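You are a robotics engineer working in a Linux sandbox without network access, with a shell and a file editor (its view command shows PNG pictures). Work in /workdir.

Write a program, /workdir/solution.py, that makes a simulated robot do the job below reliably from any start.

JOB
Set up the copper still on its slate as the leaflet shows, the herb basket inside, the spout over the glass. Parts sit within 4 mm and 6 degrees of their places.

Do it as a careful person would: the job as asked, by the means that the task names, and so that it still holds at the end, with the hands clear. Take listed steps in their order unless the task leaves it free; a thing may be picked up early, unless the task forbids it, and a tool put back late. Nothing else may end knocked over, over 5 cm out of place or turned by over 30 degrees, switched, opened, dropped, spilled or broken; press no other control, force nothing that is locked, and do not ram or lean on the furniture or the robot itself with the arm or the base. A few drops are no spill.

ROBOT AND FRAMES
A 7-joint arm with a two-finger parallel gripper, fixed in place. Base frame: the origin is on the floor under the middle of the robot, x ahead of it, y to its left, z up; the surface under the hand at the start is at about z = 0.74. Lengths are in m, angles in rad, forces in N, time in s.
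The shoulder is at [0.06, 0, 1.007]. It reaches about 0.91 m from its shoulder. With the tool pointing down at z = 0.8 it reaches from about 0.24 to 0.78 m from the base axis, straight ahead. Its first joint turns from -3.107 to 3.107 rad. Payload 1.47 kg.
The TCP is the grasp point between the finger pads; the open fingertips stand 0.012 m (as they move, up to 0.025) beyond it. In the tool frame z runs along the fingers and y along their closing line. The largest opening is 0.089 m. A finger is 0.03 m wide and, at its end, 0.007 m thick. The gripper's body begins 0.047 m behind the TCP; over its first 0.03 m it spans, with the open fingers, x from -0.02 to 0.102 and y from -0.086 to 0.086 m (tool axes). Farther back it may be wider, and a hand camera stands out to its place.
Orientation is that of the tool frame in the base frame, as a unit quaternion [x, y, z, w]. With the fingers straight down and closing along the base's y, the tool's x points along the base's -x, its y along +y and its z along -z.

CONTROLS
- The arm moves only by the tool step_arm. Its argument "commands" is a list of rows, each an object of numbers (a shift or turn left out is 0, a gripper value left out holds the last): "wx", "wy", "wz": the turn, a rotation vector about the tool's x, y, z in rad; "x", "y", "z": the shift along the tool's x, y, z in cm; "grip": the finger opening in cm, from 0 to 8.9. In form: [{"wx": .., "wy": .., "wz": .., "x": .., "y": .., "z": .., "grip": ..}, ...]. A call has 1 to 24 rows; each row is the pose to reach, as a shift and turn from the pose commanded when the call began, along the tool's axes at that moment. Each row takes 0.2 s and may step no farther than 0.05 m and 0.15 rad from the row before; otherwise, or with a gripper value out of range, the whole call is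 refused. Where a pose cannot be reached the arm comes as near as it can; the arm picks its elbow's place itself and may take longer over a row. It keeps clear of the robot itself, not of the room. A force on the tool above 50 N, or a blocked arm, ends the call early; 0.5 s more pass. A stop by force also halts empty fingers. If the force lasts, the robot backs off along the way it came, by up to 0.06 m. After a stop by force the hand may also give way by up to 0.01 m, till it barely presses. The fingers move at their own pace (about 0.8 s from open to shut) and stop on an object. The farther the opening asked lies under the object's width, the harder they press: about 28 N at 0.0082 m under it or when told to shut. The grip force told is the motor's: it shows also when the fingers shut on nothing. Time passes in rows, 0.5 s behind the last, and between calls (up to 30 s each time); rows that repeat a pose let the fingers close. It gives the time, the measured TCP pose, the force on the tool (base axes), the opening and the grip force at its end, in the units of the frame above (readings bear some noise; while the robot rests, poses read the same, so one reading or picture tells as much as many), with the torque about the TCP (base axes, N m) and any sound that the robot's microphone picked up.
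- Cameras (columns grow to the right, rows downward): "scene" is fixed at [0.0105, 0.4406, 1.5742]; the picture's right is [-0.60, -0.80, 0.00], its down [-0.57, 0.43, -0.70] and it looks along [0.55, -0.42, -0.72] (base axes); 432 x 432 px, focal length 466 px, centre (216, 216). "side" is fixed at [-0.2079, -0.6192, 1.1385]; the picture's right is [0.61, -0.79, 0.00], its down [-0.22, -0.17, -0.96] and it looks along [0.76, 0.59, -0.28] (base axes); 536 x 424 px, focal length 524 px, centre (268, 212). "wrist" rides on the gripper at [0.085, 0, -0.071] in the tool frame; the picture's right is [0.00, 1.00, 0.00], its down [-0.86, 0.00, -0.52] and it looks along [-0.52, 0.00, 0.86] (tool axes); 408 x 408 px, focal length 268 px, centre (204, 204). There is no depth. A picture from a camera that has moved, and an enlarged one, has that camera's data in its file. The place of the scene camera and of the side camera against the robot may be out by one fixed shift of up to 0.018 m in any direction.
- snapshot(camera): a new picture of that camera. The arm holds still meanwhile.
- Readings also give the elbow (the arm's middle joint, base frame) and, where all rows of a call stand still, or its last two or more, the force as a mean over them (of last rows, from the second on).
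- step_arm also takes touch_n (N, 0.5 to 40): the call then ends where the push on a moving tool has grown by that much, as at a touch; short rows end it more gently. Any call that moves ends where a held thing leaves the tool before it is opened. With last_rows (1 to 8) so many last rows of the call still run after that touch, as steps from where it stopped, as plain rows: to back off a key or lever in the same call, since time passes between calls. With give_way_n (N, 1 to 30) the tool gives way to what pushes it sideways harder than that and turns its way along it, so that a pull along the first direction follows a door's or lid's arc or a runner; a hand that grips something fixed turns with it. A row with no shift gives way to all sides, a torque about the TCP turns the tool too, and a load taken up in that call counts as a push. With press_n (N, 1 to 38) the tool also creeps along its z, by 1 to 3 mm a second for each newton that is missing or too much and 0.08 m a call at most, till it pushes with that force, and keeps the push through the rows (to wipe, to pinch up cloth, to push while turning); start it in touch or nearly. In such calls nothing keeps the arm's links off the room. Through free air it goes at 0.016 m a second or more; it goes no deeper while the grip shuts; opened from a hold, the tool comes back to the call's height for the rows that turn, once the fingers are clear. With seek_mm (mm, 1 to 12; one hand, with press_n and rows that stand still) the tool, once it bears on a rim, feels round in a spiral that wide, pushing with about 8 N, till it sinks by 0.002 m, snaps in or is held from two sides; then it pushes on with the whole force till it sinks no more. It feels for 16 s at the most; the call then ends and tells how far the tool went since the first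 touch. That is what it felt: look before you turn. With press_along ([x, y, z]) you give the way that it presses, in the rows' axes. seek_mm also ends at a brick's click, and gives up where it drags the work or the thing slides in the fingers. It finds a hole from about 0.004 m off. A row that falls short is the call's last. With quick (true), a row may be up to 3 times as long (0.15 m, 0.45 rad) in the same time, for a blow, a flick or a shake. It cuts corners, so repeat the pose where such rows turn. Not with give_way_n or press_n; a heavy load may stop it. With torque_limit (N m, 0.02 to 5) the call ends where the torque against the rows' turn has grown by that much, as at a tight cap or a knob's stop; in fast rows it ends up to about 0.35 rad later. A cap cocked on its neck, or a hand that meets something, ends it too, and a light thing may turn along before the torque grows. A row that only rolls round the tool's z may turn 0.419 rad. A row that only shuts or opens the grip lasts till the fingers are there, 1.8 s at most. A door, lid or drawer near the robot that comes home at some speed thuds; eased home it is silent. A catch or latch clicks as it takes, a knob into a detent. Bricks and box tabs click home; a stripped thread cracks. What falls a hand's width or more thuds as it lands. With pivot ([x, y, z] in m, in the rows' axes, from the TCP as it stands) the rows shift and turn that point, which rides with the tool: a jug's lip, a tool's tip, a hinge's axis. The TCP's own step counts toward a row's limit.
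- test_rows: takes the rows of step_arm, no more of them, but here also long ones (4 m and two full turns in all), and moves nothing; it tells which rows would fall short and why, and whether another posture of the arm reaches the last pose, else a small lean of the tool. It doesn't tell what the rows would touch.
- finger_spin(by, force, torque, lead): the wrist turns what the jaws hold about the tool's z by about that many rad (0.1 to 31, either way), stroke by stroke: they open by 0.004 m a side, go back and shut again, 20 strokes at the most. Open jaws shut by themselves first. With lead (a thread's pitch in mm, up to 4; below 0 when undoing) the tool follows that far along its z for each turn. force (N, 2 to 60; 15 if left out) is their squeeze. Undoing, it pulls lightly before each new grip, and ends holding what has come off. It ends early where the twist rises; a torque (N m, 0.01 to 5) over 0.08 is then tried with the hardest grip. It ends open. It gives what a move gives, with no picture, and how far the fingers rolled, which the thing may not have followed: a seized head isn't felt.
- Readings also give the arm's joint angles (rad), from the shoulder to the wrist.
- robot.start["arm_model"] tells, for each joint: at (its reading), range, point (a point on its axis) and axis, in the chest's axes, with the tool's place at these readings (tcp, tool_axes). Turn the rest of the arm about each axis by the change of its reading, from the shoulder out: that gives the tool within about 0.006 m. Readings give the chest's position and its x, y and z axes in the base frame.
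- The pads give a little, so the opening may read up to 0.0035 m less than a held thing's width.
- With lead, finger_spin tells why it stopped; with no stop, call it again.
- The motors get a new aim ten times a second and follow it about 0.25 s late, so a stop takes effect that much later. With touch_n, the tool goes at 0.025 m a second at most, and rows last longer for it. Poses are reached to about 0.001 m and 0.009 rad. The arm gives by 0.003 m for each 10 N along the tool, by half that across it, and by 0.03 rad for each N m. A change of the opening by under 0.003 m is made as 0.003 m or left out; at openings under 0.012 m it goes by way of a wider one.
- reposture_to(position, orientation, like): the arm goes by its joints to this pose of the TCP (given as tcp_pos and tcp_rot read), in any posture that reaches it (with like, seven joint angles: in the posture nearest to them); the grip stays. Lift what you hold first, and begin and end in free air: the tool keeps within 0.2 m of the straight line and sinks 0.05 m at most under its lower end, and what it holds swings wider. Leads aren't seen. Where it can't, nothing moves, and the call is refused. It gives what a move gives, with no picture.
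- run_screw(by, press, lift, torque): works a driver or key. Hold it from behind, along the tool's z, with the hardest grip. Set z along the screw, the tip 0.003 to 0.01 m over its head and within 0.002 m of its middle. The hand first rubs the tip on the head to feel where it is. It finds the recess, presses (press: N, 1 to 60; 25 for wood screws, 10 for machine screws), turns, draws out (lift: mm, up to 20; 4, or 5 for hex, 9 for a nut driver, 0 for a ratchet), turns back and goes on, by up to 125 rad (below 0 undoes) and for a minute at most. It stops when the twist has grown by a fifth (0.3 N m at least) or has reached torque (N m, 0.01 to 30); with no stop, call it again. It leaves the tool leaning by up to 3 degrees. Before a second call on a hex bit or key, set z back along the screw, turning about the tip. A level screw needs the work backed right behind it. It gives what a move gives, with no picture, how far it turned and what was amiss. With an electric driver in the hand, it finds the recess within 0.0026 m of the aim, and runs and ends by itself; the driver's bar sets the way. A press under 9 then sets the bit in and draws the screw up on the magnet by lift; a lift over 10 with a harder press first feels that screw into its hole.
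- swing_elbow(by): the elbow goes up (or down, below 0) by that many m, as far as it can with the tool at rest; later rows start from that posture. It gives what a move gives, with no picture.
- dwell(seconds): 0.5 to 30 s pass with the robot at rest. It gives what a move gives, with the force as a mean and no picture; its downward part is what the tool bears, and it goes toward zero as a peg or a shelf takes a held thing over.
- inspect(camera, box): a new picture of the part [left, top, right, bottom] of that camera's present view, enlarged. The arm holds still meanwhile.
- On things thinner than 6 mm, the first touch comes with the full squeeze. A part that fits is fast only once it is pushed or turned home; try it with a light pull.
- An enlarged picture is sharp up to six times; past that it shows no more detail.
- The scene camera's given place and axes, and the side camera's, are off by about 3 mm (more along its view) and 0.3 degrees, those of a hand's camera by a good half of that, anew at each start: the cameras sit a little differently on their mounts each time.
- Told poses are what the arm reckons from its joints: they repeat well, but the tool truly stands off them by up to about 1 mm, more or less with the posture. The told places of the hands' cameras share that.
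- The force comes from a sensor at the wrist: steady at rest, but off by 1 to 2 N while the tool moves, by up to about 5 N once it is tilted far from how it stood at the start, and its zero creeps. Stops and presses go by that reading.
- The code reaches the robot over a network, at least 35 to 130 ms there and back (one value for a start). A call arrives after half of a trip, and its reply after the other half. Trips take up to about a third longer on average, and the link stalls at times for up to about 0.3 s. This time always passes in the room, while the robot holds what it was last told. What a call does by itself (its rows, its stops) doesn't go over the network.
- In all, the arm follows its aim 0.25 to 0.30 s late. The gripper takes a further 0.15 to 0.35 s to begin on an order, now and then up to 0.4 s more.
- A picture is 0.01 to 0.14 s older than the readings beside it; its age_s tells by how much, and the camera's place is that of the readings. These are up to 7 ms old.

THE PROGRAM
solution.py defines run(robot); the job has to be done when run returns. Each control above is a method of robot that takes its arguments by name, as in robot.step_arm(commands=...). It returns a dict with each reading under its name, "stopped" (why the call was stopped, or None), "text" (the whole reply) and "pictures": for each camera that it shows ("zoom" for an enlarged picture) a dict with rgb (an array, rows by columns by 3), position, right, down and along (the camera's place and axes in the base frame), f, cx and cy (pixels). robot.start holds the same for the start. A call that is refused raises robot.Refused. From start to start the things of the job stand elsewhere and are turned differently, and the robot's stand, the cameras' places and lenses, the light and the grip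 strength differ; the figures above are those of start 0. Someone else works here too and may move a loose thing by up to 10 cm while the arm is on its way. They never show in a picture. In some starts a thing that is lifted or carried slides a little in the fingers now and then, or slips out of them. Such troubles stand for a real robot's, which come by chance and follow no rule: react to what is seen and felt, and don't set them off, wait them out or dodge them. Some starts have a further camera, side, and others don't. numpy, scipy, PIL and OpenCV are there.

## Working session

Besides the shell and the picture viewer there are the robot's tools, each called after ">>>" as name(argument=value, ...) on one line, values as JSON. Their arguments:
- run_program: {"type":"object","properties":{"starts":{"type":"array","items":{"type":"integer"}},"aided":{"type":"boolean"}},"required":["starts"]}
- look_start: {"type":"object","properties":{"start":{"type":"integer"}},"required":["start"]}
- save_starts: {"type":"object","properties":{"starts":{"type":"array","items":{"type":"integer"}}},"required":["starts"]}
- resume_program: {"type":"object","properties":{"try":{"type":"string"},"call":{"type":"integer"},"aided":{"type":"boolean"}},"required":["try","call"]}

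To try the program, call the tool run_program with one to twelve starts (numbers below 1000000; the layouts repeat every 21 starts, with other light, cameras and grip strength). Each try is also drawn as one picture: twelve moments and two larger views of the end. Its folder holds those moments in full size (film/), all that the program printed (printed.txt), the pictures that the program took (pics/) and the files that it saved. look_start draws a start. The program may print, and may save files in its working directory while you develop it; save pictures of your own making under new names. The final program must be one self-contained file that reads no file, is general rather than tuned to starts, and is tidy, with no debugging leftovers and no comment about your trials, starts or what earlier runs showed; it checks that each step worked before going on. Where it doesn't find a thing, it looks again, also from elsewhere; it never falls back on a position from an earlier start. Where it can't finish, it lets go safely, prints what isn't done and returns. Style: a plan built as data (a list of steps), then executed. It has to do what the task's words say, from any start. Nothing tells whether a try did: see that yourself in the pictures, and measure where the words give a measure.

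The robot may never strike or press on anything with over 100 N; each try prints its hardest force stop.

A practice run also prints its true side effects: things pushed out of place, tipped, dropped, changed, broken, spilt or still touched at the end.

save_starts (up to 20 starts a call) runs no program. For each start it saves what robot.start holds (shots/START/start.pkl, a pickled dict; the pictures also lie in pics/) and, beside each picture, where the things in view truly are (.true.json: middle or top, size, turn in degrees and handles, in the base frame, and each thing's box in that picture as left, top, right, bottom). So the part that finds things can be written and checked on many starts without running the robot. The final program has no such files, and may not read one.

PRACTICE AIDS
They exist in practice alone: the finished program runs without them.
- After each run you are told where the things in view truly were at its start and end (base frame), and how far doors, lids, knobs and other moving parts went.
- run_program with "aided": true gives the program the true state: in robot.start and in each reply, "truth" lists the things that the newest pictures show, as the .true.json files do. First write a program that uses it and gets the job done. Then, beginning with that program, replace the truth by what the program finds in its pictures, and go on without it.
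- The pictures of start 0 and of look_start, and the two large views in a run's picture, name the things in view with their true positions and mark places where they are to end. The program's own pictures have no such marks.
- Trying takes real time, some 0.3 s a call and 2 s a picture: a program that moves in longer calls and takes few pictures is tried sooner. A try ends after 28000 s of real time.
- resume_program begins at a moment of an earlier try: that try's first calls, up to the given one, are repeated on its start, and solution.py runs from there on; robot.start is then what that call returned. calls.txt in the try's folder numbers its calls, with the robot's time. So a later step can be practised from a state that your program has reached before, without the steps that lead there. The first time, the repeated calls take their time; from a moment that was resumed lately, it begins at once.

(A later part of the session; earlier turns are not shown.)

```bash
cd /workdir/src && cat m5.py m6.py
```

```text
from m4 import *
# ---------------------------------------------------------------- planning grasps and ways

FAR = 50 * MM
HOVER = 70 * MM
LIFT = 25 * MM
TIGHTEST = 1.5 * MM
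GOOD_ENOUGH = 1.1  # a search ends where its cost cannot fall by more


class Grip:
    """A round stretch of a part for the fingers: its width, and the two points (x, z) of its axis
    down to which the pads may reach from above and from below. The axis crosses slanted pads by the
    corner that leads along it, or, where it lies close over the table, by the corner that trails."""

    def __init__(self, width, low, high, trailing=False):
        self.off_centre = 11.5 * MM if trailing else -9 * MM
        self.width = width * MM
        self.low, self.high = np.insert(np.array([low, high], float), 1, 0, axis=1) * MM
        self.axis = unit(self.high - self.low)
        self.opening = min(self.width + 12 * MM, WIDEST)

    def grasps(self, part, grain):
        """Tool poses that take the part here, so many degrees apart, each with how shallow it is (0 to 3)."""
        axis = part.pose[:3, :3] @ self.axis
        across = unit(np.cross(axis, Z)) if abs(axis[2]) < 0.99 else part.pose[:3, 1]
        ends = (self.low, axis), (self.high, -axis)
        for azimuth, tilt, (end, back) in itertools.product(range(0, 360, grain), range(-75, 76, grain), ends):
            y = turn(axis * azimuth * DEGREE) @ across
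            z = turn(y * tilt * DEGREE) @ unit(y * y[2] - Z)
            x = np.cross(y, z)
            if abs(y[2]) < 0.55 and back @ z < 0.6:
                corner = z * fingertip(self.width) - x * 15 * MM * np.sign(back @ x)
                for shallow in range(4):
                    crossing = z * (fingertip(self.width) - (9 - 2 * shallow) * MM)
                    crossing += x * np.clip(4 * back @ x, -1, 1) * self.off_centre
                    on_pad = crossing + back * ((corner - crossing) @ back - 2 * shallow * MM)
                    yield pose(carry(part.pose, end) - on_pad, np.c_[x, y, z]), shallow


# All but the first grip of a part serve only when it has fallen.
GRIPS = {
    'burner': [Grip(39.7, (0, 10), (0, 14))],
    'glass': [Grip(41.2, (0, 28), (0, 40))],
    'trivet': [Grip(84.3, (0, 41), (0, 53))],
    'boiler': [Grip(50, (0, 68), (0, 75)), Grip(70.6, (0, 0), (0, 8))],
    'basket': [Grip(12, (0, 41), (0, 52)), Grip(41.3, (0, 3), (0, 30))],
    'dome': [Grip(19, (0, 57), (0, 70)), Grip(57.8, (0, 0), (0, 13)), Grip(71.5, (0, 18), (0, 40))],
    'pot': [Grip(56.5, (0, 55), (0, 60))],
    'pipe': [Grip(10, (45, 78.2), (75, 72.3)), Grip(14, (0, 61), (0, 92), trailing=True)],
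    'thermometer': [Grip(29.7, (0, 21), (0, 29.5)), Grip(5.2, (0, 3), (0, 16))],
}


@dataclass
class Destination:
    """The poses in which a part may be put down somewhere; on a seat, also its step and its depth."""
    poses: np.ndarray
    step: object = None
    depth: float = 0.0


def gap(body, things, least=FAR):
    """The distance from the body to the nearest of the things, if it is less than least."""
    for thing in things:
        if np.linalg.norm(thing.middle - body.middle) < thing.shape.radius + body.shape.radius + least:
            points = carry(inverse(body.pose) @ thing.pose, thing.shape.points)
            points = points[((points > body.shape.low - least) & (points < body.shape.high + least)).all(1)]
            least = body.shape.distance(points).min(initial=least)
    return least


def effort(tools, opening):
    """How awkward each of the poses is for the arm; endless where the hand would meet the table."""
    T = np.moveaxis(tools, 0, -1)
    twist = wrapped(np.arctan2(T[1, 0] + T[0, 1], T[0, 0] - T[1, 1]) - np.arctan2(T[1, 3], T[0, 3] - SHOULDER[0]))
    tilt = np.arccos(np.clip(-T[2, 2], -1, 1))
    lowest = T[2, 3] + (hand_corners(round(opening / MM)) @ T[2, :3]).min(0)
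    possible = (lowest > TABLE + TIGHTEST) & (abs(twist) < MOST_TWIST) & (tilt < 88 * DEGREE)
    return np.where(possible, (tilt / (20 * DEGREE)) ** 2 + (twist / (110 * DEGREE)) ** 2, np.inf)


def crowding(room):
    return (6 * MM / room) ** 2 if room > TIGHTEST else np.inf


def settled(shape, axes, point):
    """The pose with those axes in which the shape touches the table below the point."""
    T = pose(point - axes @ shape.middle, axes)
    return shifted(T, Z * (TABLE - carry(T, shape.points)[:, 2].min()))


def at_rest(thing):
    """The thing set upright, and on the table, as far as it is nearly so."""
    shape, T = thing.shape, thing.pose
    if lean(T) < 3 * DEGREE:
        T = upright(thing.middle, heading(T)) @ pose(-shape.middle)
    lowered = settled(shape, T[:3, :3], thing.middle)
    return replace(thing, pose=lowered if abs(lowered[2, 3] - T[2, 3]) < 3 * MM else T)


def alike(T, period):
    """The pose turned about its z axis by all multiples of the period (0: by any turn)."""
    return T @ [upright((0, 0, 0), yaw) for yaw in np.arange(0, FULL_TURN - 1e-6, period or 15 * DEGREE)]


def nearest_alike(T, goal, period):
    """Of the poses alike to the goal, the one that is the least turn from T."""
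    yaw = heading(inverse(goal) @ T)
    return goal @ upright((0, 0, 0), yaw - wrapped(yaw, period) if period else yaw)


class Planner:
    """Finds grasps and ways that the arm can reach and that keep clear of the known things."""

    def __init__(self, arm, things):
        self.arm, self.things = arm, things

    def others(self, name):
        return [thing for thing in self.things.values() if thing.name != name]

    def room(self, tools, opening, things, load=None, least=FAR):
        """The least gap that hand, forearm and load (in the tool's frame) leave; below 0 if out of reach."""
        for tool in tools:
            bodies = [hand(tool, opening), Thing('camera', CAMERA_SHAPE, tool)]
            for body in bodies + ([load.moved(tool)] if load else []):
                least = min(least, body.points[:, 2].min() - TABLE)
                least = gap(body, things, least) if least > 0 else least
            joints = self.arm.solve(tool) if least > 0 else None
            if joints is None:
                return -1.0
            elbow, _, wrist, flange = self.arm.forward(joints)[1][3:]
            forearm = np.r_[between(elbow, wrist, 0.03), between(wrist, flange, 0.03)]
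            clear = [thing.distance(forearm).min() for thing in things] + [forearm[:, 2].min() - TABLE]
            least = min(least, min(clear) - 0.06)
        return least

    def station_room(self, part, grip, tool, rise):
        """The room to come with open fingers, shut them at the tool's pose and rise with the part."""
        others = self.others(part.name)
        least = self.room([tool, shifted(tool, Z * rise)], grip.width, others, least=15 * MM)
        return self.room([backed(tool, d) for d in np.linspace(0, HOVER, 5)], grip.opening, others, least=least)

    @staticmethod
    def fits(part, grip, tool):
        """Whether the hand meets the part with its pads alone."""
        return gap(hand(tool, grip.width + 2 * MM), [part]) > 0.1 * MM and all(
            min(gap(body, [part]) for body in (hand(at, grip.opening), Thing('camera', CAMERA_SHAPE, at))) > TIGHTEST
            for at in (backed(tool, d) for d in np.linspace(0, HOVER, 8)))

    def goal(self, part, grip, grasp, destination, most=np.inf, slack=0.0):
        """The best of the destination's poses for a grasp (the tool in the part's frame), with its cost."""
        best, efforts = None, effort(destination.poses @ grasp, grip.opening)
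        for k in efforts.argsort()[:24 if destination.step else 8]:
            if efforts[k] >= most - GOOD_ENOUGH:
                break
            goal = destination.poses[k]
            cost = efforts[k] + crowding(self.station_room(part, grip, goal @ grasp, destination.depth + LIFT) + slack)
            if cost < most:
                best, most = goal, cost
        return best, most

    def grasp(self, part, destination, grain):
        """The best grip and grasp that bring the part to the destination, or None."""
        options = []
        spout = part.pose[:3, 0] * (part.name == 'pot')  # should face the camera, which sits along the tool's x
        for rank, grip in enumerate(GRIPS[part.name]):
            tools, shallows = map(np.array, zip(*grip.grasps(part, grain)))
            costs = effort(tools, grip.opening) + 0.3 * shallows ** 2 + 10 * bool(rank) + 2 * (1 - tools[:, :3, 0] @ spout)
            for cost, tool in zip(costs[costs < np.inf], tools[costs < np.inf]):
                grasp = inverse(part.pose) @ tool
                options.append((cost + effort(destination.poses @ grasp, grip.opening).min(initial=np.inf), cost, grip, grasp))
        best, least = None, np.inf
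        for hope, cost, grip, grasp in sorted(options, key=lambda option: option[0]):
            if hope >= 0.9 * least - GOOD_ENOUGH:
                break
            crowded = crowding(self.station_room(part, grip, part.pose @ grasp, LIFT))
            if hope + crowded < least and self.fits(part, grip, part.pose @ grasp):
                goal, more = self.goal(part, grip, grasp, destination, least - cost - crowded)
                if goal is not None:
                    best, least = (grip, grasp), cost + crowded + more
        return best

    def free_spot(self, part):
        """A place on the table with room round it and in easy reach."""
        spots = np.array([(x, y, TABLE) for x in np.arange(0.36, 0.7, 0.03) for y in np.arange(-0.42, 0.43, 0.03)])
        room = np.min([thing.distance(spots + Z * 15 * MM) for thing in self.others(part.name)], axis=0)
        reach = np.linalg.norm((spots - SHOULDER)[:, :2], axis=1)
        cost = -np.minimum(room, 0.14) + 0.2 * abs(reach - 0.5) + 0.05 * np.linalg.norm(spots - part.middle, axis=1)
        return spots[cost.argmin()]

    def hanging(self, part, home):
        """The poses, turned about the socket at home, in which the rest of the part hangs free."""
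        poses, points = alike(home, 0), part.shape.points
        outer = points[np.hypot(points[:, 0], points[:, 1]) > 25 * MM]
        return poses[[all(thing.distance(carry(T, outer)).min(initial=FAR) > 15 * MM
                          for thing in self.others(part.name)) for T in poses]]

    def way_out(self, load):
        """The shift that frees a load just taken: straight up, unless something hangs over it."""
        def room(aside):
            path = np.r_[between(np.zeros(3), aside + Z * LIFT, 8 * MM), between(Z * LIFT, Z * 0.1, 10 * MM) + aside]
            tools = [shifted(self.arm.tool, shift) for shift in path]
            return min(gap(body, self.others(load.name), 5 * MM)
                       for tool in tools for body in (load.moved(tool), hand(tool, self.arm.opening)))

        straight = room(np.zeros(3))
        if straight > -2 * MM:
            return Z * LIFT
        return Z * LIFT + max([np.zeros(3), *circle(8) * 50 * MM], key=room)

    def raised(self, place, height):
        """The station at that height, drawn in till the arm reaches it."""
        place = np.r_[place[:2], height, place[3:]]
        while place[1] > 0.4 and self.arm.solve(tool_at(*place)) is None:
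            place[1] -= 0.01
        return place

    def way(self, target, opening, load=None):
        """Poses that go up, over everything with room to spare, and down to the target."""
        room = functools.partial(self.room, opening=opening, things=self.others(load and load.name), load=load)
        pace, spare = (25 * MM, 20 * MM) if load else (40 * MM, 40 * MM)
        start, end = station(self.arm.tool), station(target)
        at_ends = min(TIGHTEST, room([self.arm.tool, target]) - MM)
        tight = []
        for height in np.arange(max(start[2], end[2]), 1.25, 0.015):
            up, over = self.raised(start, height), self.raised(end, height)
            rise, cross, sink = arc(start, up, pace), arc(up, over, pace), arc(over, end, pace)
            if room(rise[-1:] + cross) > spare:
                tight.append(rise + rise[-1:] + cross + cross[-1:] + sink)
                if room(rise + sink) > at_ends:
                    return tight[-1]
        if not tight:
            raise Mishap('there is no free way')
        return tight[0]

    def viewpoints(self, point, distance, mount, twists):
        """For each twist of the hand (in degrees), a free pose from which the camera looks at the point."""
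        bearing = np.arctan2(point[1], point[0] - SHOULDER[0])
        for twist in twists:
            for farther, tilt in itertools.product((1, 1.3), (0, 15, 30, 45)):
                axes = turn(Z * bearing) @ turn(-Y * tilt * DEGREE) @ turn(Z * twist * DEGREE) @ HAND_DOWN
                tool = pose(point - axes @ carry(mount, Z * distance * farther), axes)
                if self.room([tool], WIDEST, self.others(None)) > 42 * MM:
                    yield tool
                    break
from m5 import *
# ---------------------------------------------------------------- finding things on the table

AREA_LOW, AREA_HIGH = np.array([0.22, -0.72]), np.array([0.96, 0.72])
COARSE_CELL = 4 * MM
FOUND = 0.18


def table_tone(views):
    spots = np.array([(x, y, TABLE) for x in np.arange(0.3, 0.8, 0.02) for y in np.arange(-0.5, 0.5, 0.02)])
    table = Thing('table', None, None)
    return np.median(np.concatenate([
        sample(view.tone, view.project(spots)[None])[0][view.shows(table, spots)] for view in views]), axis=0)


def facing(thing, eye):
    """Which points of the thing's skin face the eye, hidden by no other part of it."""
    points, normals = thing.points, thing.shape.normals @ thing.pose[:3, :3].T
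    shown = (unit(eye - points) * normals).sum(1) > 0.35
    shown[shown] = ~thing.hides(points[shown], eye)
    return shown


def thinned(chosen, most):
    """The indices of at most so many of the chosen, spread without a pattern."""
    return np.random.default_rng(0).permutation(np.flatnonzero(chosen))[:most]


def ranked(scored):
    """The items of pairs (score, item), the best first."""
    return [item for _, item in sorted(scored, key=lambda pair: -pair[0])]


def peaks(score, cell, count, spacing):
    """The highest points of a map of the table, each as its score and place."""
    score, reach = score.copy(), int(spacing / cell) + 1
    for _ in range(count):
        i, j = np.unravel_index(score.argmax(), score.shape)
        yield score[i, j], np.r_[AREA_LOW + np.array([i, j]) * cell, 0]
        score[max(i - reach, 0):i + reach, max(j - reach, 0):j + reach] = -np.inf


def distinct(things, count):
    """The first so many of the things that do not lie alike."""
    kept = []
    for thing in things:
        if len(kept) < count and all(
                np.dot(apart(thing.pose, other.pose), [1, thing.shape.radius]) > 0.5 * thing.shape.radius
                for other in kept):
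            kept.append(thing)
    return kept


class Finder:
    """Looks for things in several views at once, by their edges and their colours."""

    def __init__(self, views, tone):
        self.views = views
        self.likeness = [{colour: view.likeness(colour, tone) for colour in COLOURS} for view in views]
        for view, likeness in zip(views, self.likeness):
            # Steel is as grey as the table, but richer in edges.
            edges = np.linalg.norm(view.edge_field(0), axis=-1)
            likeness['detail'] = likeness['steel'] * cv2.GaussianBlur(edges, (0, 0), 2) ** 2

    @staticmethod
    def uncovered(view, bare=None):
        """1 where the picture shows no known thing, or only one of the bare colour; else 0."""
        mask = np.ones(view.rgb.shape[:2], np.float32)
        for thing in view.screens:
            for solid in thing.shape.solids:
                points = carry(thing.pose, np.concatenate([p for p, _ in solid.skin(thing.shape.radius / 8)]))
                points = points[(points - view.eye) @ view.camera[:3, 2] > 0.02]
                if len(points) and solid.colour != bare:
                    cv2.fillConvexPoly(mask, cv2.convexHull(view.project(points).astype(np.int32)), 0)
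        return cv2.erode(mask, np.ones((3, 3)))

    def layer(self, kind, height, cell, masks):
        """A map of a colour, or of edges, in the level plane at that height: the mean of the views."""
        size = tuple(((AREA_HIGH - AREA_LOW) / cell).astype(int))
        total, count = 0, 1e-3
        for view, likeness, mask in zip(self.views, self.likeness, masks):
            lens = np.array([[view.f, 0, view.centre[0]], [0, view.f, view.centre[1]], [0, 0, 1]])
            plane = np.c_[X * cell, Y * cell, np.r_[AREA_LOW, height] - view.eye]
            if kind == 'edge':
                field = view.edge_field(0.7 * cell * view.scale(np.r_[view.eye[:2], height]))
                c, s = doubled(unit(view.camera[None, :2, 0]))[0]
                image = field @ np.float32([[c, s], [s, -c]])
            else:
                image = likeness[kind][..., None]
            seen = cv2.warpPerspective(np.dstack([mask, image * mask[..., None]]),
                                       lens @ view.camera[:3, :3].T @ plane, size,
                                       flags=cv2.INTER_LINEAR | cv2.WARP_INVERSE_MAP)
            total, count = total + seen[..., 1:], count + seen[..., :1]
        return (total / count).transpose(2, 1, 0)

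    def guesses(self, name):
        """The thing standing upright in its likeliest poses, if the views look straight down."""
        shape = SHAPES[name]
        cell = np.clip(shape.radius / 20, 2.5 * MM, 6 * MM)
        masks = [self.uncovered(view) for view in self.views]
        border, size = int(shape.radius / cell) + 2, ((AREA_HIGH - AREA_LOW) / cell).astype(int)

        @functools.lru_cache(maxsize=None)
        def padded(kind, level):
            layer = self.layer(kind, TABLE + level * 2 * cell, cell, masks)
            return np.pad(layer, ((0, 0), (border, border), (border, border)))

        def at(kind, point):
            i, j = np.round(point[:2] / cell).astype(int) + border
            return padded(kind, round((point[2] - TABLE) / (2 * cell)))[:, i:i + size[0], j:j + size[1]]

        thing = Thing(name, shape, settled(shape, np.eye(3), np.zeros(3)))
        edges, directions = shape.edges(shape.middle + Z, shape.radius / 15)
        level = thinned((abs(directions[:, 2]) < 0.9) & (edges[:, 2] < 0.14), 100)
        skin = thinned(facing(thing, thing.middle + Z) & (shape.points[:, 2] < 0.14), 60)
        yaws = np.arange(0, shape.period or 1e-9, max(8 * MM / shape.radius, 2 * DEGREE))
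        if name == 'leaflet':
            yaws = yaws[abs(wrapped(yaws + 90 * DEGREE)) < 45 * DEGREE]  # it faces the robot
        found = []
        for yaw in yaws:
            T = upright((0, 0, 0), yaw) @ thing.pose
            normals = doubled(unit(np.cross(Z, directions[level] @ T[:3, :3].T)[:, :2])).astype(np.float32)
            edge = sum(np.tensordot(n, at('edge', p), 1) for p, n in zip(carry(T, edges[level]), normals))
            colour = sum(at(c, p)[0] for p, c in zip(carry(T, shape.points[skin]), shape.colours[skin]))
            found += [(score, Thing(name, shape, shifted(T, place)))
                      for score, place in peaks(edge * colour, cell, 3, shape.radius)]
        return distinct(ranked(found), 5)

    def rating(self, thing):
        """How well the thing's edges and colours agree with the views."""
        edges, colours = [np.zeros(20)], [np.zeros(20)]
        for view, likeness in zip(self.views, self.likeness):
            _, pixels, normals = view.edges(thing, thing.shape.radius / 15)
            if len(pixels):
                edges.append((sample(view.edge_field(0), pixels[None])[0] * doubled(normals)).sum(1))
            shown = facing(thing, view.eye)
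            shown[shown] = view.shows(thing, thing.points[shown])
            for colour in set(thing.shape.colours[shown]):
                pixels = view.project(thing.points[shown & (thing.shape.colours == colour)])
                colours.append(sample(likeness[colour], pixels[None])[0])
        return np.concatenate(edges).mean() * np.concatenate(colours).mean() / thing.shape.clarity

    def slid_home(self, thing):
        """The thing moved on its level to where it fits the views."""
        views = [view for view in self.views if view.shows(thing, thing.points[::20]).mean() > 0.2]
        twists = twist_grid((shift_by(X * 1.5 * MM), 5), (shift_by(Y * 1.5 * MM), 5),
                            (turn_by(Z * 2 * MM / thing.shape.radius), 0 if thing.shape.round else 5))
        thing = thing.moved(search([thing], views, twists, thing.middle, 2 * MM))
        thing = thing.moved(best_spin(thing, views))
        return thing.moved(refine([thing], views, on_table(3 * MM, 3 * DEGREE), thing.middle)[0])

    def best(self, things):
        """The one of the things that rates best, if it rates as found; else None."""
        rated = [(self.rating(thing), thing) for thing in things]
        trace('find', [things[0].name], None, rated, max(score for score, _ in rated), None)
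        return next(iter(ranked([pair for pair in rated if pair[0] > FOUND])), None)

    def stray_colours(self):
        """For each part, a map of where its colour shows on the table or slate, apart from known things."""
        masks = [self.uncovered(view, bare='slate') for view in self.views]
        kinds = {name: SHAPES[name].solids[0].colour.replace('steel', 'detail') for name in GRIPS}
        maps = {kind: cv2.GaussianBlur(self.layer(kind, TABLE + 15 * MM, COARSE_CELL, masks)[0], (0, 0), 3.5)
                for kind in set(kinds.values())}
        return {name: maps[kind] for name, kind in kinds.items()}

    def turned_home(self, thing):
        """The thing moved and turned any way to where it fits the views."""
        for grain in np.array([3, 3, 1.5, 0.8]) * np.clip(thing.shape.radius / 40, MM, 1.7 * MM):
            twists = twist_grid(*((twist, 1) for twist in any_way(grain, 1.5 * grain / thing.shape.radius)))
            for _ in range(4):
                step = twists[agreement([thing], self.views, twists, thing.middle, grain).argmax()]
                thing = thing.moved(motion_of(step, thing.middle))
                if not step.any():
                    break
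            thing = thing.moved(best_spin(thing, self.views) if grain < 2 * MM else np.eye(4))
        return thing.moved(refine([thing], self.views, any_way(2 * MM, 3 * DEGREE), thing.middle)[0])

    def fallen(self, name, point, tilts):
        """The thing in its likeliest poses near the point, from a search with each of the tilts."""
        shape, found = SHAPES[name], []
        grain = np.clip(shape.radius / 10, 3 * MM, 6 * MM)
        shifts = twist_grid((shift_by(X * grain), 7), (shift_by(Y * grain), 7), (shift_by(Z * 9 * MM), 1))
        shifts += shift_by(Z * 9 * MM)
        for tilt in tilts:
            level = shape.round and not 0.05 < lean(tilt) < 3.1
            for yaw in [0] if level else np.arange(0, 360, 15) * DEGREE:
                thing = Thing(name, shape, settled(shape, turn(Z * yaw) @ tilt[:3, :3], point))
                scores = agreement([thing], self.views, shifts, thing.middle, grain, by_chance=0.1)
                found.append((scores.max(), thing.moved(pose(shifts[scores.argmax(), :3]))))
        return distinct(ranked(found), 8)
```

```bash
cd /workdir/src && cat m7.py; cat tail.py h_drop.py
```

```text
from m6 import *
# ---------------------------------------------------------------- the job

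@dataclass
class Step:
    """A part and its seat. Each joint is (what bears it, a point of that, the part's point that rests there)."""
    part: str
    task: str
    joints: list
    depth: float


ORIGIN = (0, 0, 0)
PLAN = [
    Step('burner', 'burner in the big ring', [('slate', (-80, 0, 18), ORIGIN)], 6 * MM),
    Step('glass', 'glass in the end ring', [('slate', (106, 0, 18), ORIGIN)], 6 * MM),
    Step('trivet', 'trivet in its three sockets', [('slate', (-80, 0, 18), ORIGIN)], 11 * MM),
    Step('boiler', 'boiler on the trivet', [('trivet', (0, 0, 56), (0, 0, 12))], 12 * MM),
    Step('basket', 'herb basket in the boiler', [('boiler', (0, 0, 78), (0, 0, 34))], 34 * MM),
    Step('dome', 'dome on the boiler', [('boiler', (0, 0, 66), ORIGIN)], 33 * MM),
    Step('pot', 'cooling pot in its stand, spout over the glass', [('slate', (40, 0, 68), ORIGIN)], 9 * MM),
    Step('pipe', 'pipe in dome and pot', [('dome', (0, 0, 72), (0, 0, 51)), ('pot', (0, 0, 95), (120, 0, 14))],
         14 * MM),
    Step('thermometer', 'thermometer in the pipe', [('pipe', (0, 0, 93), (0, 0, 18))], 18 * MM),
]

# These two cannot stand on the table. Righted, they hang in a socket, turned any way, for a new grasp.
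STOWING = {
    'pipe': Step('pipe', 'pipe on its holder', [('holder', (0, 0, 67), (0, 0, 51))], 14 * MM),
    'thermometer': replace(PLAN[-1], task='thermometer hung in the pipe'),
}

# From these stops the hand's camera looks straight down.
SURVEY = [tool_at(bearing * DEGREE, radius, 1.1, tilt_y=-31 * DEGREE)
          for radius, bearings in ((0.55, (-50, -30, -10, 10, 30, 50)), (0.36, (55, 20, -20, -55)))
          for bearing in bearings]
SECOND_SURVEY = [shifted(stop, -0.04 * Z - 0.07 * X) for stop in SURVEY[:6]]
AT_REST = tool_at(0, 0.3, 1.12)
BIGGEST_FIRST = ['holder', 'pipe', 'boiler', 'pot', 'dome', 'trivet', 'basket', 'burner', 'glass', 'thermometer']
CONFIRMED = 0.45
GOES = 10


class Job:
    def __init__(self, robot):
        self.robot = robot
        self.arm = Arm(robot)
        self.things = {}
        self.planner = Planner(self.arm, self.things)
        self.built = ['slate']
        self.lost = set()
        self.grip = self.load = self.tone = self.clutter = None
        self.lens = lens = robot.start['pictures']['wrist']
        axes = Rotation.from_matrix(np.c_[lens['right'], lens['down'], lens['along']]).as_matrix()
        self.mount = inverse(self.arm.tool) @ pose(lens['position'], axes)

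    # ---- looking

    def look(self, points=None, margin=0.0):
        """A new view, enlarged round the points if any are given."""
        self.arm.rest()
        tool = self.arm.tool
        camera, screens = tool @ self.mount, [hand(tool, self.arm.opening), *self.things.values()]
        if points is None:
            return View(self.robot.snapshot(camera='wrist')['pictures']['wrist'], camera, screens)
        whole = View(self.lens, camera, screens)
        pixels = whole.project(points)
        low, high = np.clip([pixels.min(0), pixels.max(0)], 0, whole.size)
        side = (high - low).max() + 2 * margin * whole.scale(points.mean(0))
        side = int(np.clip(side, whole.size.min() / 6, whole.size.min()))
        left, top = np.clip((low + high - side) / 2, 0, whole.size - side).astype(int).tolist()
        reply = self.robot.inspect(camera='wrist', box=[left, top, left + side, top + side])
        return View(reply['pictures']['zoom'], camera, screens)

    def views_from(self, stops, points=None, margin=0.0):
        views = []
        for stop in stops:
            self.travel(stop, WIDEST)
            views.append(self.look(points, margin))
        return views

    def shift(self, names, motion):
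        for name in names:
            self.things[name].pose = motion @ self.things[name].pose

    def measure(self, names, span):
        """Looks at things that stand together and refits them within the span; tells whether they showed."""
        things = [self.things[name] for name in names]
        view = self.look(np.concatenate([thing.points for thing in things]), span + 5 * MM)
        first, pivot, grain = things[0], things[0].middle, span / 8
        radius, standing = first.shape.radius, lean(first.pose) < 0.05
        turns = 0 if first.shape.round and standing else round(min(span, 0.2 * radius) / grain)
        twists = twist_grid((shift_by(X * grain), 8), (shift_by(Y * grain), 8), (turn_by(Z * grain / radius), turns))
        start = search(things, [view], twists, pivot, grain)
        start = best_spin(first.moved(start), [view]) @ start
        motion, share = refine(things, [view], on_table(3 * MM, 3 * DEGREE), pivot, start)
        trace('measure', names, view, motion, share, self)
        if share > CONFIRMED:
            self.shift(names, motion)
        return share > CONFIRMED

    def spot(self, name, views):
        """Finds a standing thing in views from above, or else in further ones."""
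        for stops in ([], SECOND_SURVEY):
            views += self.views_from(stops)
            finder = Finder(views, self.tone)
            thing = finder.best([finder.slid_home(guess) for guess in self.usual(name) + finder.guesses(name)])
            if thing:
                self.things[name] = thing
                for view in views:
                    view.screens.append(thing)
                return
        raise Mishap(f'the {name} is nowhere to be seen')

    def usual(self, name):
        """The pipe as it waits on its holder; the other things have no usual place."""
        return [Thing(name, SHAPES[name], self.goal(STOWING[name]))] if name == 'pipe' else []

    def calibrate(self):
        """Measures the slate from all sides, and with it how the camera sits on the hand."""
        slate, sightings = self.things['slate'], []
        stops = self.planner.viewpoints(slate.middle, 0.3, self.mount, (-110, -40, 40, 110))
        for view in self.views_from(stops, slate.points, 10 * MM):
            seen, share = sighted(slate, view)
            trace('measure', ['slate'], view, seen.pose @ inverse(slate.pose), share, self)
            if share > CONFIRMED:
                sightings.append((view, seen))
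        if len(sightings) < 2:
            raise Mishap('the slate does not show clearly')
        slate.pose, error = calibrate(slate, sightings)
        self.mount = self.mount @ error
        trace('calibrate', ['slate'], view, error, 0, self)
        return error

    def survey(self):
        """Finds all that stands on the table."""
        self.arm.set_opening(WIDEST)
        self.arm.move(line(self.arm.tool, shifted(self.arm.tool, Z * (1.1 - self.arm.tool[2, 3])), 30 * MM))
        self.arm.reposture(SURVEY[0])
        views = self.views_from(SURVEY)
        self.tone = table_tone(views)
        self.spot('slate', views)
        self.spot('leaflet', views)
        error = self.calibrate()
        for view in views:
            view.camera = view.camera @ error
        for name in BIGGEST_FIRST:
            self.spot(name, views)
        self.clutter = Finder(views, self.tone).stray_colours()

    def study(self, name, point, hints):
        """Looks closely at a place; gives the part if it is there, however it lies."""
        shape = SHAPES[name]
        stops = self.planner.viewpoints(point, 0.24, self.mount, (-120, 0, 120))
        finder = Finder(self.views_from(stops, point[None], shape.radius + 25 * MM), self.tone)
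        trace('study', [name], None, (finder.views, point, hints), 0, self)
        leanings = [pose(axes=turn(X * tilt * DEGREE) @ turn(Z * roll * DEGREE))
                    for tilt in range(20, 180, 20) for roll in ([0] if shape.round else range(0, 360, 45))]
        near = [hint for hint in hints if np.linalg.norm(hint.middle - point) < 30 * MM]
        for tilts in (shape.rests(), leanings):
            thing = finder.best([finder.turned_home(guess) for guess in near + finder.fallen(name, point, tilts)])
            if thing and refine([thing], finder.views, any_way(MM, DEGREE), thing.middle)[1] > CONFIRMED:
                return at_rest(thing)
        return None

    def seek(self, step):
        """Looks for a part that is not where it was thought to be: close by, then everywhere."""
        name, last = step.part, self.things.pop(step.part)
        hints = self.usual(name) + [last, replace(last, pose=self.goal(step))]
        stops = ranked([(-np.linalg.norm(stop[:3, 3] - last.middle), stop) for stop in SURVEY])
        cells = np.moveaxis(np.indices(self.clutter[name].shape), 0, -1) * COARSE_CELL + AREA_LOW
        nearness = 1 / (1 + (np.linalg.norm(cells - last.middle[:2], axis=-1) / 0.25) ** 2)
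        views = []
        try:
            for more in (stops[:4], stops[4:]):
                views += self.views_from(more)
                finder = Finder(views, self.tone)
                new = finder.stray_colours()[name] - cv2.dilate(self.clutter[name], np.ones((3, 3)))
                places = [(score, place + Z * (TABLE + 20 * MM))
                          for score, place in peaks(new * nearness, COARSE_CELL, 2, 40 * MM)]
                places += [(1, hint.middle) for hint in hints if finder.rating(finder.turned_home(hint)) > FOUND]
                trace('seek', [name], None, (views, places, self.clutter[name]), 0, self)
                for point in ranked(places):
                    thing = self.study(name, point, hints)
                    if thing:
                        last = thing
                        self.lost.discard(name)
                        return
            raise Mishap(f'the {name} is nowhere to be seen')
        finally:
            self.things[name] = last

    # ---- handling

    def unwind(self):
        """Brings an elbow that has wandered sideways back up, in free air."""
        if abs(self.arm.joints[2]) > 1.2:
            bearing, radius = station(self.arm.tool)[:2]
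            high = tool_at(bearing, np.clip(radius, 0.42, 0.55), 1.15)
            trace('unwind', ['slate'], None, self.arm.joints, 0, self)
            self.arm.follow(self.planner.way(high, self.arm.opening))
            self.arm.reposture(high)

    def travel(self, target, opening=None):
        if self.load:
            self.arm.move(self.planner.way(target, self.arm.opening, self.load))
            self.things[self.load.name].pose = self.arm.tool @ self.load.pose
        else:
            self.unwind()
            self.arm.move(self.planner.way(target, max(opening, self.arm.opening)))
            if abs(opening - self.arm.opening) > 2 * MM:
                self.arm.set_opening(opening)

    def group(self, step):
        """The things that stand together at the step's seat, the lowest first."""
        return ['holder'] if step is STOWING['pipe'] else self.built

    def goal(self, step):
        """The part's pose on its seat, from where its bearers stand now."""
        seats = np.array([carry(self.things[name].pose, np.array(at) * MM) for name, at, _ in step.joints])
        own = np.mean([point for _, _, point in step.joints], axis=0) * MM
        span = seats[-1] - seats[0]
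        yaw = np.arctan2(span[1], span[0]) if len(seats) > 1 else heading(self.things[self.group(step)[0]].pose)
        return upright(seats.mean(0) - turn(Z * yaw) @ own, yaw)

    def destinations(self, step, seat=True):
        """Where the part may be brought, the best first: its seat, upright aside, less tipped, or just turned."""
        def aside(attitudes, drop=0.0):
            return Destination(np.array([shifted(settled(shape, axes, spot), Z * drop) for axes in attitudes]))

        part, stowing = self.things[step.part], STOWING.get(step.part)
        shape, spot, tipped = part.shape, self.planner.free_spot(part), lean(part.pose)
        yaws = [turn(Z * yaw * DEGREE) for yaw in range(0, 360, 20)]
        turned = [yaw @ part.pose[:3, :3] for yaw in yaws]
        better = []
        if seat and (tipped < 0.4 or step.part == 'thermometer'):
            better.append(Destination(alike(self.goal(step), shape.period), step, step.depth))
        if stowing and (seat or step.part == 'pipe'):
            better.append(Destination(self.planner.hanging(part, self.goal(stowing)), stowing, stowing.depth))
        if not stowing:
            better.append(aside(yaws))
        if tipped > 100 * DEGREE and step.part != 'pipe':
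            for rest, drop in itertools.product(sorted(shape.rests()[1:], key=lean), (0, 10 * MM)):
                rolls = alike(rest, shape.period % FULL_TURN)[:, :3, :3]
                if lean(rest) < tipped - 0.4:
                    better.append(aside([yaw @ roll for yaw in yaws[::2] for roll in rolls], drop))
        yield from better
        handy = [axes for axes in turned if any(
            self.planner.grasp(replace(part, pose=settled(shape, axes, spot)), other, 15) for other in better)]
        for attitudes, drop in itertools.product(filter(None, (handy, turned)), (0, 12 * MM)):
            yield aside(attitudes, drop)

    def choose(self, step):
        """The grip and grasp that get the part farthest."""
        part = self.things[step.part]
        for destination in self.destinations(step):
            choice = self.planner.grasp(part, destination, 15) or self.planner.grasp(part, destination, 5)
            if choice:
                return choice
        raise Mishap(f'there is no way to take the {step.part}')

    def pick(self, step):
        name, part = step.part, self.things[step.part]
        for _ in range(3):
            planned = part.pose
            self.grip, grasp = self.choose(step)
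            self.travel(backed(planned @ grasp, HOVER), self.grip.opening)
            self.lost.add(name)
            if not self.measure([name], 12 * MM):
                raise Mishap(f'the {name} is not where it was')
            if np.dot(apart(planned, part.pose), [1, 0.05]) < 6 * MM:
                break
        grip, tool = self.grip, part.pose @ grasp
        try:
            self.arm.move(line(self.arm.tool, backed(tool, HOVER - 10 * MM), 10 * MM))
            self.arm.move(line(self.arm.tool, tool, 5 * MM), touch_n=4)
            self.arm.settle(tool)
            if not self.measure([name], 3 * MM):
                raise Mishap(f'the {name} is not between the fingers')
            self.arm.set_opening(grip.width - 12 * MM)
            trace('gripped', [name], None, None, self.arm.opening, self)
            if abs(self.arm.opening - grip.width) > 3.5 * MM:
                raise Mishap(f'the fingers missed the {name}')
        except Mishap:
            self.arm.set_opening(grip.opening)
            self.arm.follow(line(self.arm.tool, backed(tool, HOVER), 10 * MM))
            raise
        self.load = part.moved(inverse(self.arm.tool))
        self.load.pose[1, 3] -= carry(self.load.pose, grip.low)[1]  # the fingers centre it
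        self.arm.move(line(self.arm.tool, shifted(self.arm.tool, self.planner.way_out(self.load)), 8 * MM))

    def holding(self):
        return bool(self.load) and self.arm.opening > max(self.grip.width - 5 * MM, 2 * MM)

    def check_load(self):
        """Measures how the part lies in the fingers; gives the view, or None if it does not show."""
        name, grip = self.load.name, self.grip
        part = self.things[name]
        view = self.look(self.load.moved(self.arm.tool).points, 12 * MM)
        part.pose = self.arm.tool @ self.load.pose
        if not self.holding():
            raise Mishap(f'the {name} slipped out')
        x, y, z = self.arm.tool[:3, :3].T
        pivot, axis = carry(part.pose, (grip.low + grip.high) / 2), part.pose[:3, :3] @ grip.axis
        freedom = [shift_by(x * 2 * MM), shift_by(z * 2 * MM), shift_by(y * 0.3 * MM), turn_by(y * 2 * DEGREE),
                   turn_by(axis * 2 * DEGREE), turn_by(np.cross(axis, y) * 0.3 * DEGREE)]
        twists = twist_grid((shift_by(x * MM), 7), (shift_by(z * 1.5 * MM), 7), (turn_by(y * 2 * DEGREE), 6))
        starts = np.eye(4), search([part], [view], twists, pivot, MM)
        motion, share = max((refine([part], [view], freedom, pivot, start) for start in starts),
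                            key=lambda fit: fit[1])
        trace('load', [name], view, motion, share, self)
        if share < CONFIRMED:
            return None
        self.shift([name], motion)
        self.load = part.moved(inverse(self.arm.tool))
        return view

    def aim(self, goal, height=0.0):
        """The tool's pose that holds the load that high over the goal."""
        return shifted(goal, Z * height) @ inverse(self.load.pose)

    def lower(self, home):
        """Lowers the load till it bears; tells whether the tool has got home."""
        short = np.inf
        while True:
            before, (x, y, z) = short, self.arm.tool[:3, 3]
            below = pose((x, y, home[2, 3] - 3 * MM), self.arm.tool[:3, :3])
            stopped = self.arm.follow(line(self.arm.tool, below, MM), touch_n=4)
            short = self.arm.tool[2, 3] - home[2, 3]
            trace('lowered', [self.load.name], None, stopped and stopped[:50], short / MM, self)
            if not self.holding():
                raise Mishap(f'the {self.load.name} slipped out')
            if short < 2 * MM or short > before - 0.7 * MM:
                return short < 2.5 * MM

    def release(self):
        """Opens the fingers and draws the hand back."""
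        self.things[self.load.name].pose = self.arm.tool @ self.load.pose
        self.load = None
        self.arm.set_opening(self.grip.opening)
        self.arm.follow(line(self.arm.tool, backed(self.arm.tool, HOVER), 10 * MM))

    def seat(self, step, goal):
        """Puts the load on its seat; tells whether it went home."""
        def sitting():
            period = self.load.shape.period if step in PLAN else 0
            return nearest_alike(self.arm.tool @ self.load.pose, self.goal(step), period)

        group = self.group(step)
        self.travel(self.aim(goal, step.depth + LIFT))
        if not self.measure(group, 6 * MM):
            before = self.things.pop(group[0]).pose
            self.spot(group[0], self.views_from(SURVEY[:6]))
            self.shift(group[1:], self.things[group[0]].pose @ inverse(before))
            raise Mishap(f'the {group[0]} was not where it had been')
        self.check_load()
        for _ in range(3):
            self.arm.move(line(self.arm.tool, self.aim(sitting(), step.depth + 4 * MM), 8 * MM))
            view = self.check_load()
            if not view:
                return False
            for name, at, _ in step.joints:
                bearer = self.things[name]
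                motion, share = refine([bearer], [view], on_table(0.5 * MM, 0.1 * DEGREE), carry(bearer.pose, np.array(at) * MM))
                trace('measure', [name], view, motion, share, self)
                if share > CONFIRMED:
                    self.shift([name], motion)
            self.arm.settle(self.aim(sitting(), step.depth + 4 * MM))
            if self.lower(self.aim(sitting())):
                return True
        self.arm.move(line(self.arm.tool, shifted(self.arm.tool, Z * (step.depth + 4 * MM)), 5 * MM))
        return False

    def set_down(self, goal):
        """Puts the load on the table."""
        self.travel(self.aim(goal, LIFT))
        self.check_load()
        self.arm.move(line(self.arm.tool, self.aim(goal, 6 * MM), 8 * MM))
        self.lower(self.aim(goal))
        return True

    def deliver(self, step, seat=True):
        """Leaves the load at the best destination that takes it; tells whether that is its seat."""
        for destination in self.destinations(step, seat):
            goal, _ = self.planner.goal(self.load, self.grip, inverse(self.load.pose), destination, slack=MM)
            if goal is not None and (self.seat(destination.step, goal) if destination.step else self.set_down(goal)):
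                self.release()
                if lean(goal) < 0.05 and destination.step is not STOWING['pipe']:  # the pipe sags there
                    self.things[step.part] = at_rest(self.things[step.part])
                    self.lost.discard(step.part)
                return destination.step is step
        raise Mishap(f'there is no place for the {step.part}')

    def sits(self, step):
        """Looks whether the part is on its seat."""
        part = self.things[step.part]
        part.pose = goal = nearest_alike(part.pose, self.goal(step), part.shape.period)
        return self.measure([step.part], 5 * MM) and np.dot(apart(goal, part.pose), [1, 0.03]) < 4 * MM

    def go(self, step):
        """One go at a step, from wherever the last one ended; tells whether the part now sits."""
        if not self.holding():
            self.load = None
            if step.part in self.lost:
                self.seek(step)
            self.pick(step)
        self.check_load()
        if not self.deliver(step):
            return False
        if not self.sits(step):
            self.lost.add(step.part)
            raise Mishap(f'the {step.part} is not on its seat')
        return True

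    def do(self, step):
        for _ in range(GOES):
            try:
                if self.go(step):
                    self.built.append(step.part)
                    return
            except (Mishap, self.robot.Refused) as mishap:
                trace('MISHAP', [step.part], None, mishap, 0, self)
                self.arm.rest()
        raise Mishap(f'the {step.part} would not go to its seat')

    def withdraw(self):
        """Puts down what is still held and takes the hand away."""
        if self.holding():
            self.deliver(next(step for step in PLAN if step.part == self.load.name), seat=False)
        self.load = None
        self.travel(AT_REST, WIDEST)


def run(robot):
    job = Job(robot)
    try:
        job.survey()
        for step in PLAN:
            job.do(step)
    except (Mishap, robot.Refused) as trouble:
        print(f'Stopped: {trouble}.')
    try:
        job.withdraw()
    except (Mishap, robot.Refused) as trouble:
        print(f'The hand could not withdraw: {trouble}.')
    for step in PLAN:
        if step.part not in job.built:
            print(f'Not done: {step.task}.')

# ======== development only
import pickle as _pickle, time as _time, traceback as _tb
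np.set_printoptions(precision=2, suppress=True, linewidth=170)
_NAMES = {'burner': 'spirit burner', 'glass': 'collecting glass', 'trivet': 'iron trivet', 'boiler': 'copper boiler', 'basket': 'herb basket', 'dome': 'onion dome', 'pot': 'cooling pot', 'pipe': 'swan neck pipe', 'thermometer': 'thermometer', 'slate': 'slate still base', 'holder': 'pipe holder', 'leaflet': 'copper still leaflet'}
_LOG = []; _TRUTH = {}; _TRACE = []
_OUT = [None]
def _say(*a):
    print(*a, file=_OUT[0], flush=True)
def _true_pose(name, t):
    s = SHAPES[name]; R = turn(Z * t['yaw'] * DEGREE); c = np.array(t['centre'])
    off = {'pot': (.018, 0), 'pipe': (.06, 0), 'holder': (.085, 0), 'trivet': (0, .0033)}.get(name, (0, 0))
    p = c - R @ np.r_[off, 0]; p[2] = t['foot_top_z'][0]
    return pose(p, R)
def _true_middle(name):
    s = SHAPES[name]; return np.r_[{'pot': (.018, 0), 'pipe': (.06, 0), 'holder': (.085, 0), 'trivet': (0, .0033), 'leaflet': s.middle[:2]}.get(name, (0, 0)), s.middle[2]]
_look = Job.look
def _look2(s, *a, **k):
    v = _look(s, *a, **k); v.call = len(_LOG) - 1; v.opening = s.arm.opening; return v
Job.look = _look2
class _Rec:
    def __init__(s, robot):
        s.r = robot; s.start = robot.start; s.Refused = robot.Refused; s.keep('start', {}, robot.start)
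    def keep(s, name, kw, rep):
        for t in rep.get('truth') or []: _TRUTH[t['name']] = t
        rep = dict(rep)
        if rep.get('pictures'): rep['pictures'] = {k: {**v, 'rgb': cv2.imencode('.png', np.asarray(v['rgb'], np.uint8))[1]} for k, v in rep['pictures'].items()}
        _LOG.append((name, kw, rep))
        if rep.get('stopped') and 'touch_n' not in kw: _say('   STOP', len(_LOG) - 1, name, rep['stopped'])
        if rep.get('heard'): _say('   SOUND', len(_LOG) - 1, rep['heard'])
    def __getattr__(s, name):
        def call(**kw):
            rep = getattr(s.r, name)(**kw); s.keep(name, kw, rep); return rep
        return call
def trace(what, names, view, motion, share, job):
    out = ''
    if what == 'find':
        t = _TRUTH.get(_NAMES[names[0]]); best = max(motion, key=lambda p: p[0])[1]
        out = 'all %s leans %s' % (np.array([r[0] for r in motion]), [round(lean(r[1].pose) / DEGREE) for r in motion])
        if t: out += ' err %s yaw %.1f tilt %.0f/%s' % ((carry(best.pose, _true_middle(names[0])) - t['centre']) / MM, wrapped(heading(best.pose) - t['yaw'] * DEGREE, best.shape.period or 1e-9) / DEGREE, lean(best.pose) / DEGREE, t['tilt'])
        motion = None
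    elif what in ('study', 'seek'):
        t = _TRUTH.get(_NAMES[names[0]]); views, a, b = motion; motion = None
        out = 'true %s %s ' % (np.array(t['centre']) / MM, t['tilt']) + (str(a / MM) if what == 'study' else ' '.join('%.2f %s' % (s, p[:2] / MM) for s, p in a))
        _TRACE.append(dict(call=len(_LOG) - 1, what=what, names=names, truth=t, tone=job.tone, point=a, more=[h.pose for h in b] if what == 'study' else b, views=[(v.call, v.camera, v.screens[0].pose, v.opening) for v in views], poses={k: v.pose.copy() for k, v in job.things.items()}))
    else: th = job.things.get(names[0])
    if what in ('measure', 'load'):
        new = motion @ th.pose; R = job.arm.tool[:3, :3] if what == 'load' else np.eye(3)
        out = 'd %s r %s' % ((new[:3, 3] - th.pose[:3, 3]) @ R / MM, turn_vector(motion[:3, :3]) @ R / DEGREE)
        t = _TRUTH.get(_NAMES[names[0]])
        if t: out += ' err %s yaw %.1f tilt %.1f/%s' % ((carry(new, _true_middle(names[0])) - t['centre']) / MM, wrapped(heading(new) - t['yaw'] * DEGREE, th.shape.period or 1e-9) / DEGREE, lean(new) / DEGREE, t['tilt'])
    elif what == 'calibrate': out = '%s %s' % (motion[:3, 3] / MM, turn_vector(motion[:3, :3]) / DEGREE)
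    elif what == 'gripped': share *= 1000; out = 'station %s' % (station(job.arm.tool) / [DEGREE, 1, 1, DEGREE, DEGREE, DEGREE])
    elif motion is not None: out = str(motion)
    if what == 'MISHAP': t = _TRUTH.get(_NAMES[names[0]], {}); print(names[0], out[:60]); out += ' tcp %s w %.1f true %s %s' % (job.arm.tool[:3, 3] * 1000, job.arm.opening * 1000, t.get('centre'), t.get('tilt'))
    _say('%3d %-9s %-12s %.2f %s' % (len(_LOG) - 1, what, names[0] + '+' * (len(names) > 1), share, out))
    if view is not None: _TRACE.append(dict(call=view.call, what=what, truth=_TRUTH.get(_NAMES[names[0]]), names=list(names), camera=view.camera, motion=motion, share=share, poses={k: v.pose.copy() for k, v in job.things.items()}, tool=job.arm.tool, opening=job.arm.opening))
_run = run
def run(robot):
    t0 = _time.process_time(); _OUT[0] = open('trace.txt', 'w')
    try: _run(_Rec(robot))
    except Exception: _say(_tb.format_exc()); print(_tb.format_exc().splitlines()[-1])
    finally:
        print('calls', len(_LOG), 'cpu %.0f' % (_time.process_time() - t0), 'sim %.0f' % max(r[2].get('time', 0) for r in _LOG))
        _pickle.dump(dict(log=_LOG, trace=_TRACE), open('log.pkl', 'wb'))

# ======== practice harness: lets each part fall once
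_DROP = 'pot pipe thermometer'.split()
_pick = Job.pick; _dropped = set()
def _pick2(s, step):
    _pick(s, step)
    if step.part in _DROP and step.part not in _dropped:
        _dropped.add(step.part)
        rng = np.random.default_rng(int(abs(s.robot.start['tcp_pos'][0]) * 1e4) + len(_dropped) + int(s.lens['f'] * 100))
        for _ in range(30):
            a, tilt, h = rng.uniform(0, 7), rng.uniform(35, 65) * DEGREE, rng.uniform(.0, .03)
            T = nudged(s.arm.tool, np.r_[0, 0, h, tilt * np.cos(a), tilt * np.sin(a), 0], s.arm.tool[:3, 3])
            up = shifted(s.arm.tool, Z * h)
            if s.planner.room(line(up, T, .01), WIDEST, s.planner.others(step.part), s.load) > 5 * MM: break
        else: T = up
        back = s.arm.tool
        s.arm.move(line(s.arm.tool, up, .01) + line(up, T, .01))
        s.arm.set_opening(WIDEST); s.arm.rest(); s.arm.move(line(s.arm.tool, shifted(up, Z * .04), .01)); s.arm.set_opening(0.001)
        raise Mishap('DROPPED at %.0f deg, %.0f mm' % (tilt / DEGREE, h / MM))
Job.pick = _pick2
_do = Job.do
def _do2(s, step):
    try: _do(s, step)
    except Mishap as e:
        if step.part not in ('burner', 'glass', 'basket'): raise
        print('GAVE UP', step.part); s.load = None; s.arm.set_opening(WIDEST)
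Job.do = _do2
GOES = 6
```

```bash
cd /workdir/src && cat dbg.py t_case.py brief.py build.py ed.py; cat /tmp/p9.py
```

```text
import sys,pickle,glob; sys.path[:0]=['/workdir','/workdir/dev']
import solution as S; from solution import *
from mont import mont
def load(run):
    a,b=str(run).split('_'); f=f'/workdir/runs/{int(a):03d}_start{b}/log.pkl'; d=pickle.load(open(f,'rb'))
    return d
def picture(d,call):
    p=list(d['log'][call][2]['pictures'].values())[0] if call else d['log'][0][2]['pictures']['wrist']
    return {**p,'rgb':cv2.imdecode(p['rgb'],cv2.IMREAD_COLOR)}
def view_of(d,t):
    things={k:Thing(k,SHAPES[k],T.copy()) for k,T in t['poses'].items()}
    return View(picture(d,t['call']),t['camera'],[hand(t['tool'],t['opening']),*things.values()]),things
def overlay(view,things,up=1,gain=1.15):
    im=np.clip(view.rgb*gain,0,255).astype(np.uint8)
    if up!=1: im=cv2.resize(im,None,fx=up,fy=up,interpolation=cv2.INTER_CUBIC)
    for th in things:
        p,px,n=view.edges(th,np.clip(8/view.scale(th.middle),1e-3,6e-3))
        w=view.edge_terms(th,th.middle,.5e-3)[2]
        for u,k in zip(px,w): cv2.circle(im,tuple(np.round(((u+.5)*up-.5)*16).astype(int)),16,(0,255,255) if k>.4 else (255,0,255),-1,cv2.LINE_AA,4)
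    return im
def study_of(d,call,what='study'):
    t=[t for t in d['trace'] if t['call']==call and t['what']==what][0]
    things=[Thing(k,SHAPES[k],T.copy()) for k,T in t['poses'].items()]
    return t,[View(picture(d,c),cam,[hand(tool,op),*things]) for c,cam,tool,op in t['views']]
if __name__=='__main__':
    d=load(sys.argv[1]); ims=[];lab=[]
    for c in map(int,sys.argv[2:]):
        ts=[t for t in d['trace'] if t['call']==c]
        if not ts: ims.append(picture(d,c)['rgb']); lab.append(str(c)); continue
        t=ts[0]; v,th=view_of(d,t)
        ims.append(overlay(v,[th[n].moved(t['motion']) for n in t['names']])); lab.append('%d %s %.2f'%(c,t['what'],t['share']))
    mont(ims,'/workdir/pics/m.png',min(3,len(ims)) if len(ims)<10 else 4,1,lab)
from t_plan import *
import dbg
def case(r,call):
    d=dbg.load(r); t,views=dbg.study_of(d,call); n=t['names'][0]
    R_=R(); R_.start=dict(d['log'][0][2]); R_.start['pictures']={'wrist':dbg.picture(d,0)}; job=Job(R_)
    job.things.update({k:Thing(k,SHAPES[k],T) for k,T in t['poses'].items()})
    f=Finder(views,t['tone']); job.things[n]=at_rest(f.best([f.turned_home(g) for g in f.fallen(n,t['point'],SHAPES[n].rests())]))
    return job,next(s for s in PLAN if s.part==n)
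S.trace=lambda *a:None
if __name__=='__main__':
    job,step=case(sys.argv[1],int(sys.argv[2])); p=job.things[step.part]
    print(p.middle,p.pose[:3,2],{k:round(gap(p,[v])*1000) for k,v in job.things.items() if v is not p and gap(p,[v])<.05})
    show(job,step)
    for grip in GRIPS[p.name]:
        c=dict(all=0,table=0,fits=0,ik=0,room=0)
        for tool,sh in grip.grasps(p,15):
            c['all']+=1
            if effort(tool[None],grip.opening)[0]<np.inf:
                c['table']+=1
                if job.arm.solve(tool) is not None:
                    c['ik']+=1
                    if job.planner.fits(p,grip,tool):
                        c['fits']+=1; c['room']+=job.planner.station_room(p,grip,tool,LIFT)>TIGHTEST
        print(grip.width,c)
import sys,glob,re
for r in sys.argv[1:]:
  a,_,b=r.partition('_')
  for f in sorted(glob.glob(f'/workdir/runs/{int(a):03d}_start{b or "*"}/trace.txt')):
    print('==',f.split('/')[-2]); on=False; seen={}; last=None
    for l in open(f):
        p=l.split()
        if len(p)>2 and p[1]=='gripped': on=True
        if not on and not (len(p)>1 and p[1]=='MISHAP'): continue
        if len(p)>3 and p[1] in('load','measure'):
            v=[np for np in re.findall(r'\[([^\]]*)\]',l)]
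            big=len(v)>2 and max(abs(float(x)) for x in v[2].split())>2.5
            if float(p[3])>.5 and not big: continue
        if len(p)>3 and p[1]=='lowered':
            if abs(float(p[3]))<2: continue
            l=' '.join(p[:4])
        if len(p)>3 and p[1]=='gripped' and abs(float(l.split()[-1].strip(']') or l.split()[-2]))<20 and last!='find': continue
        if len(p)>1 and p[1] in('study','seek','unwind'): continue
        if len(p)>1 and p[1]=='find': l=re.sub(r'all \[.*?\] leans \[.*?\]','',l)
        k=' '.join(p[1:3]+p[4:8]) if len(p)>1 and p[1]=='MISHAP' else ' '.join(p[1:3]); seen[k]=seen.get(k,0)+1
        if seen[k]>4: continue
        if len(p)>1 and p[1] in ('find','gripped'): last=p[1]
        print(re.sub(' +',' ',l.strip()).replace('; the commanded pose is now the measured one','')[:175])
import re,sys,glob
final='final' in sys.argv
parts=[]
for f in sorted(glob.glob('/workdir/src/m[0-9].py')):
    s=open(f).read()
    s=re.sub(r'^from m\d import \*\n','',s)
    parts.append(s.rstrip()+'\n')
s='\n\n'.join(parts)
if final: s=re.sub(r'^ *trace\(.*\n','',s,flags=re.M)
else: s+=open('/workdir/src/tail.py').read()
open('/workdir/solution.py','w').write(s)
print(len(s.split('\n')),'lines')
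for a in sys.argv[1:]:
    if a.endswith('.py'): open('/workdir/solution.py','a').write(open(a).read())
def sub(f,a,b,c=1):
    s=open(f).read(); assert a in s,(f,a); open(f,'w').write(s.replace(a,b,c))
def cut(f,a,b,new):
    s=open(f).read(); i=s.index(a); j=s.index(b,i) if b else len(s); open(f,'w').write(s[:i]+new+s[j:])
import sys; sys.path.insert(0,'/workdir/src')
from dbg import *
ims=[];lab=[]
for r in sys.argv[1:]:
    r,_,c=r.partition(':'); d=load(r); c=int(c) if c else [t['call'] for t in d['trace'] if t['what']=='study' and t['names']==['pipe']][0]
    t,views=study_of(d,c); ims+=[np.clip(v.rgb*1.15,0,255).astype(np.uint8) for v in views[:3]]+[np.zeros((408,408,3),np.uint8)]*(3-len(views)); lab+=['%s %d'%(r,c)]*3
mont(ims,'/workdir/pics/m.png',3,.8,lab)
```

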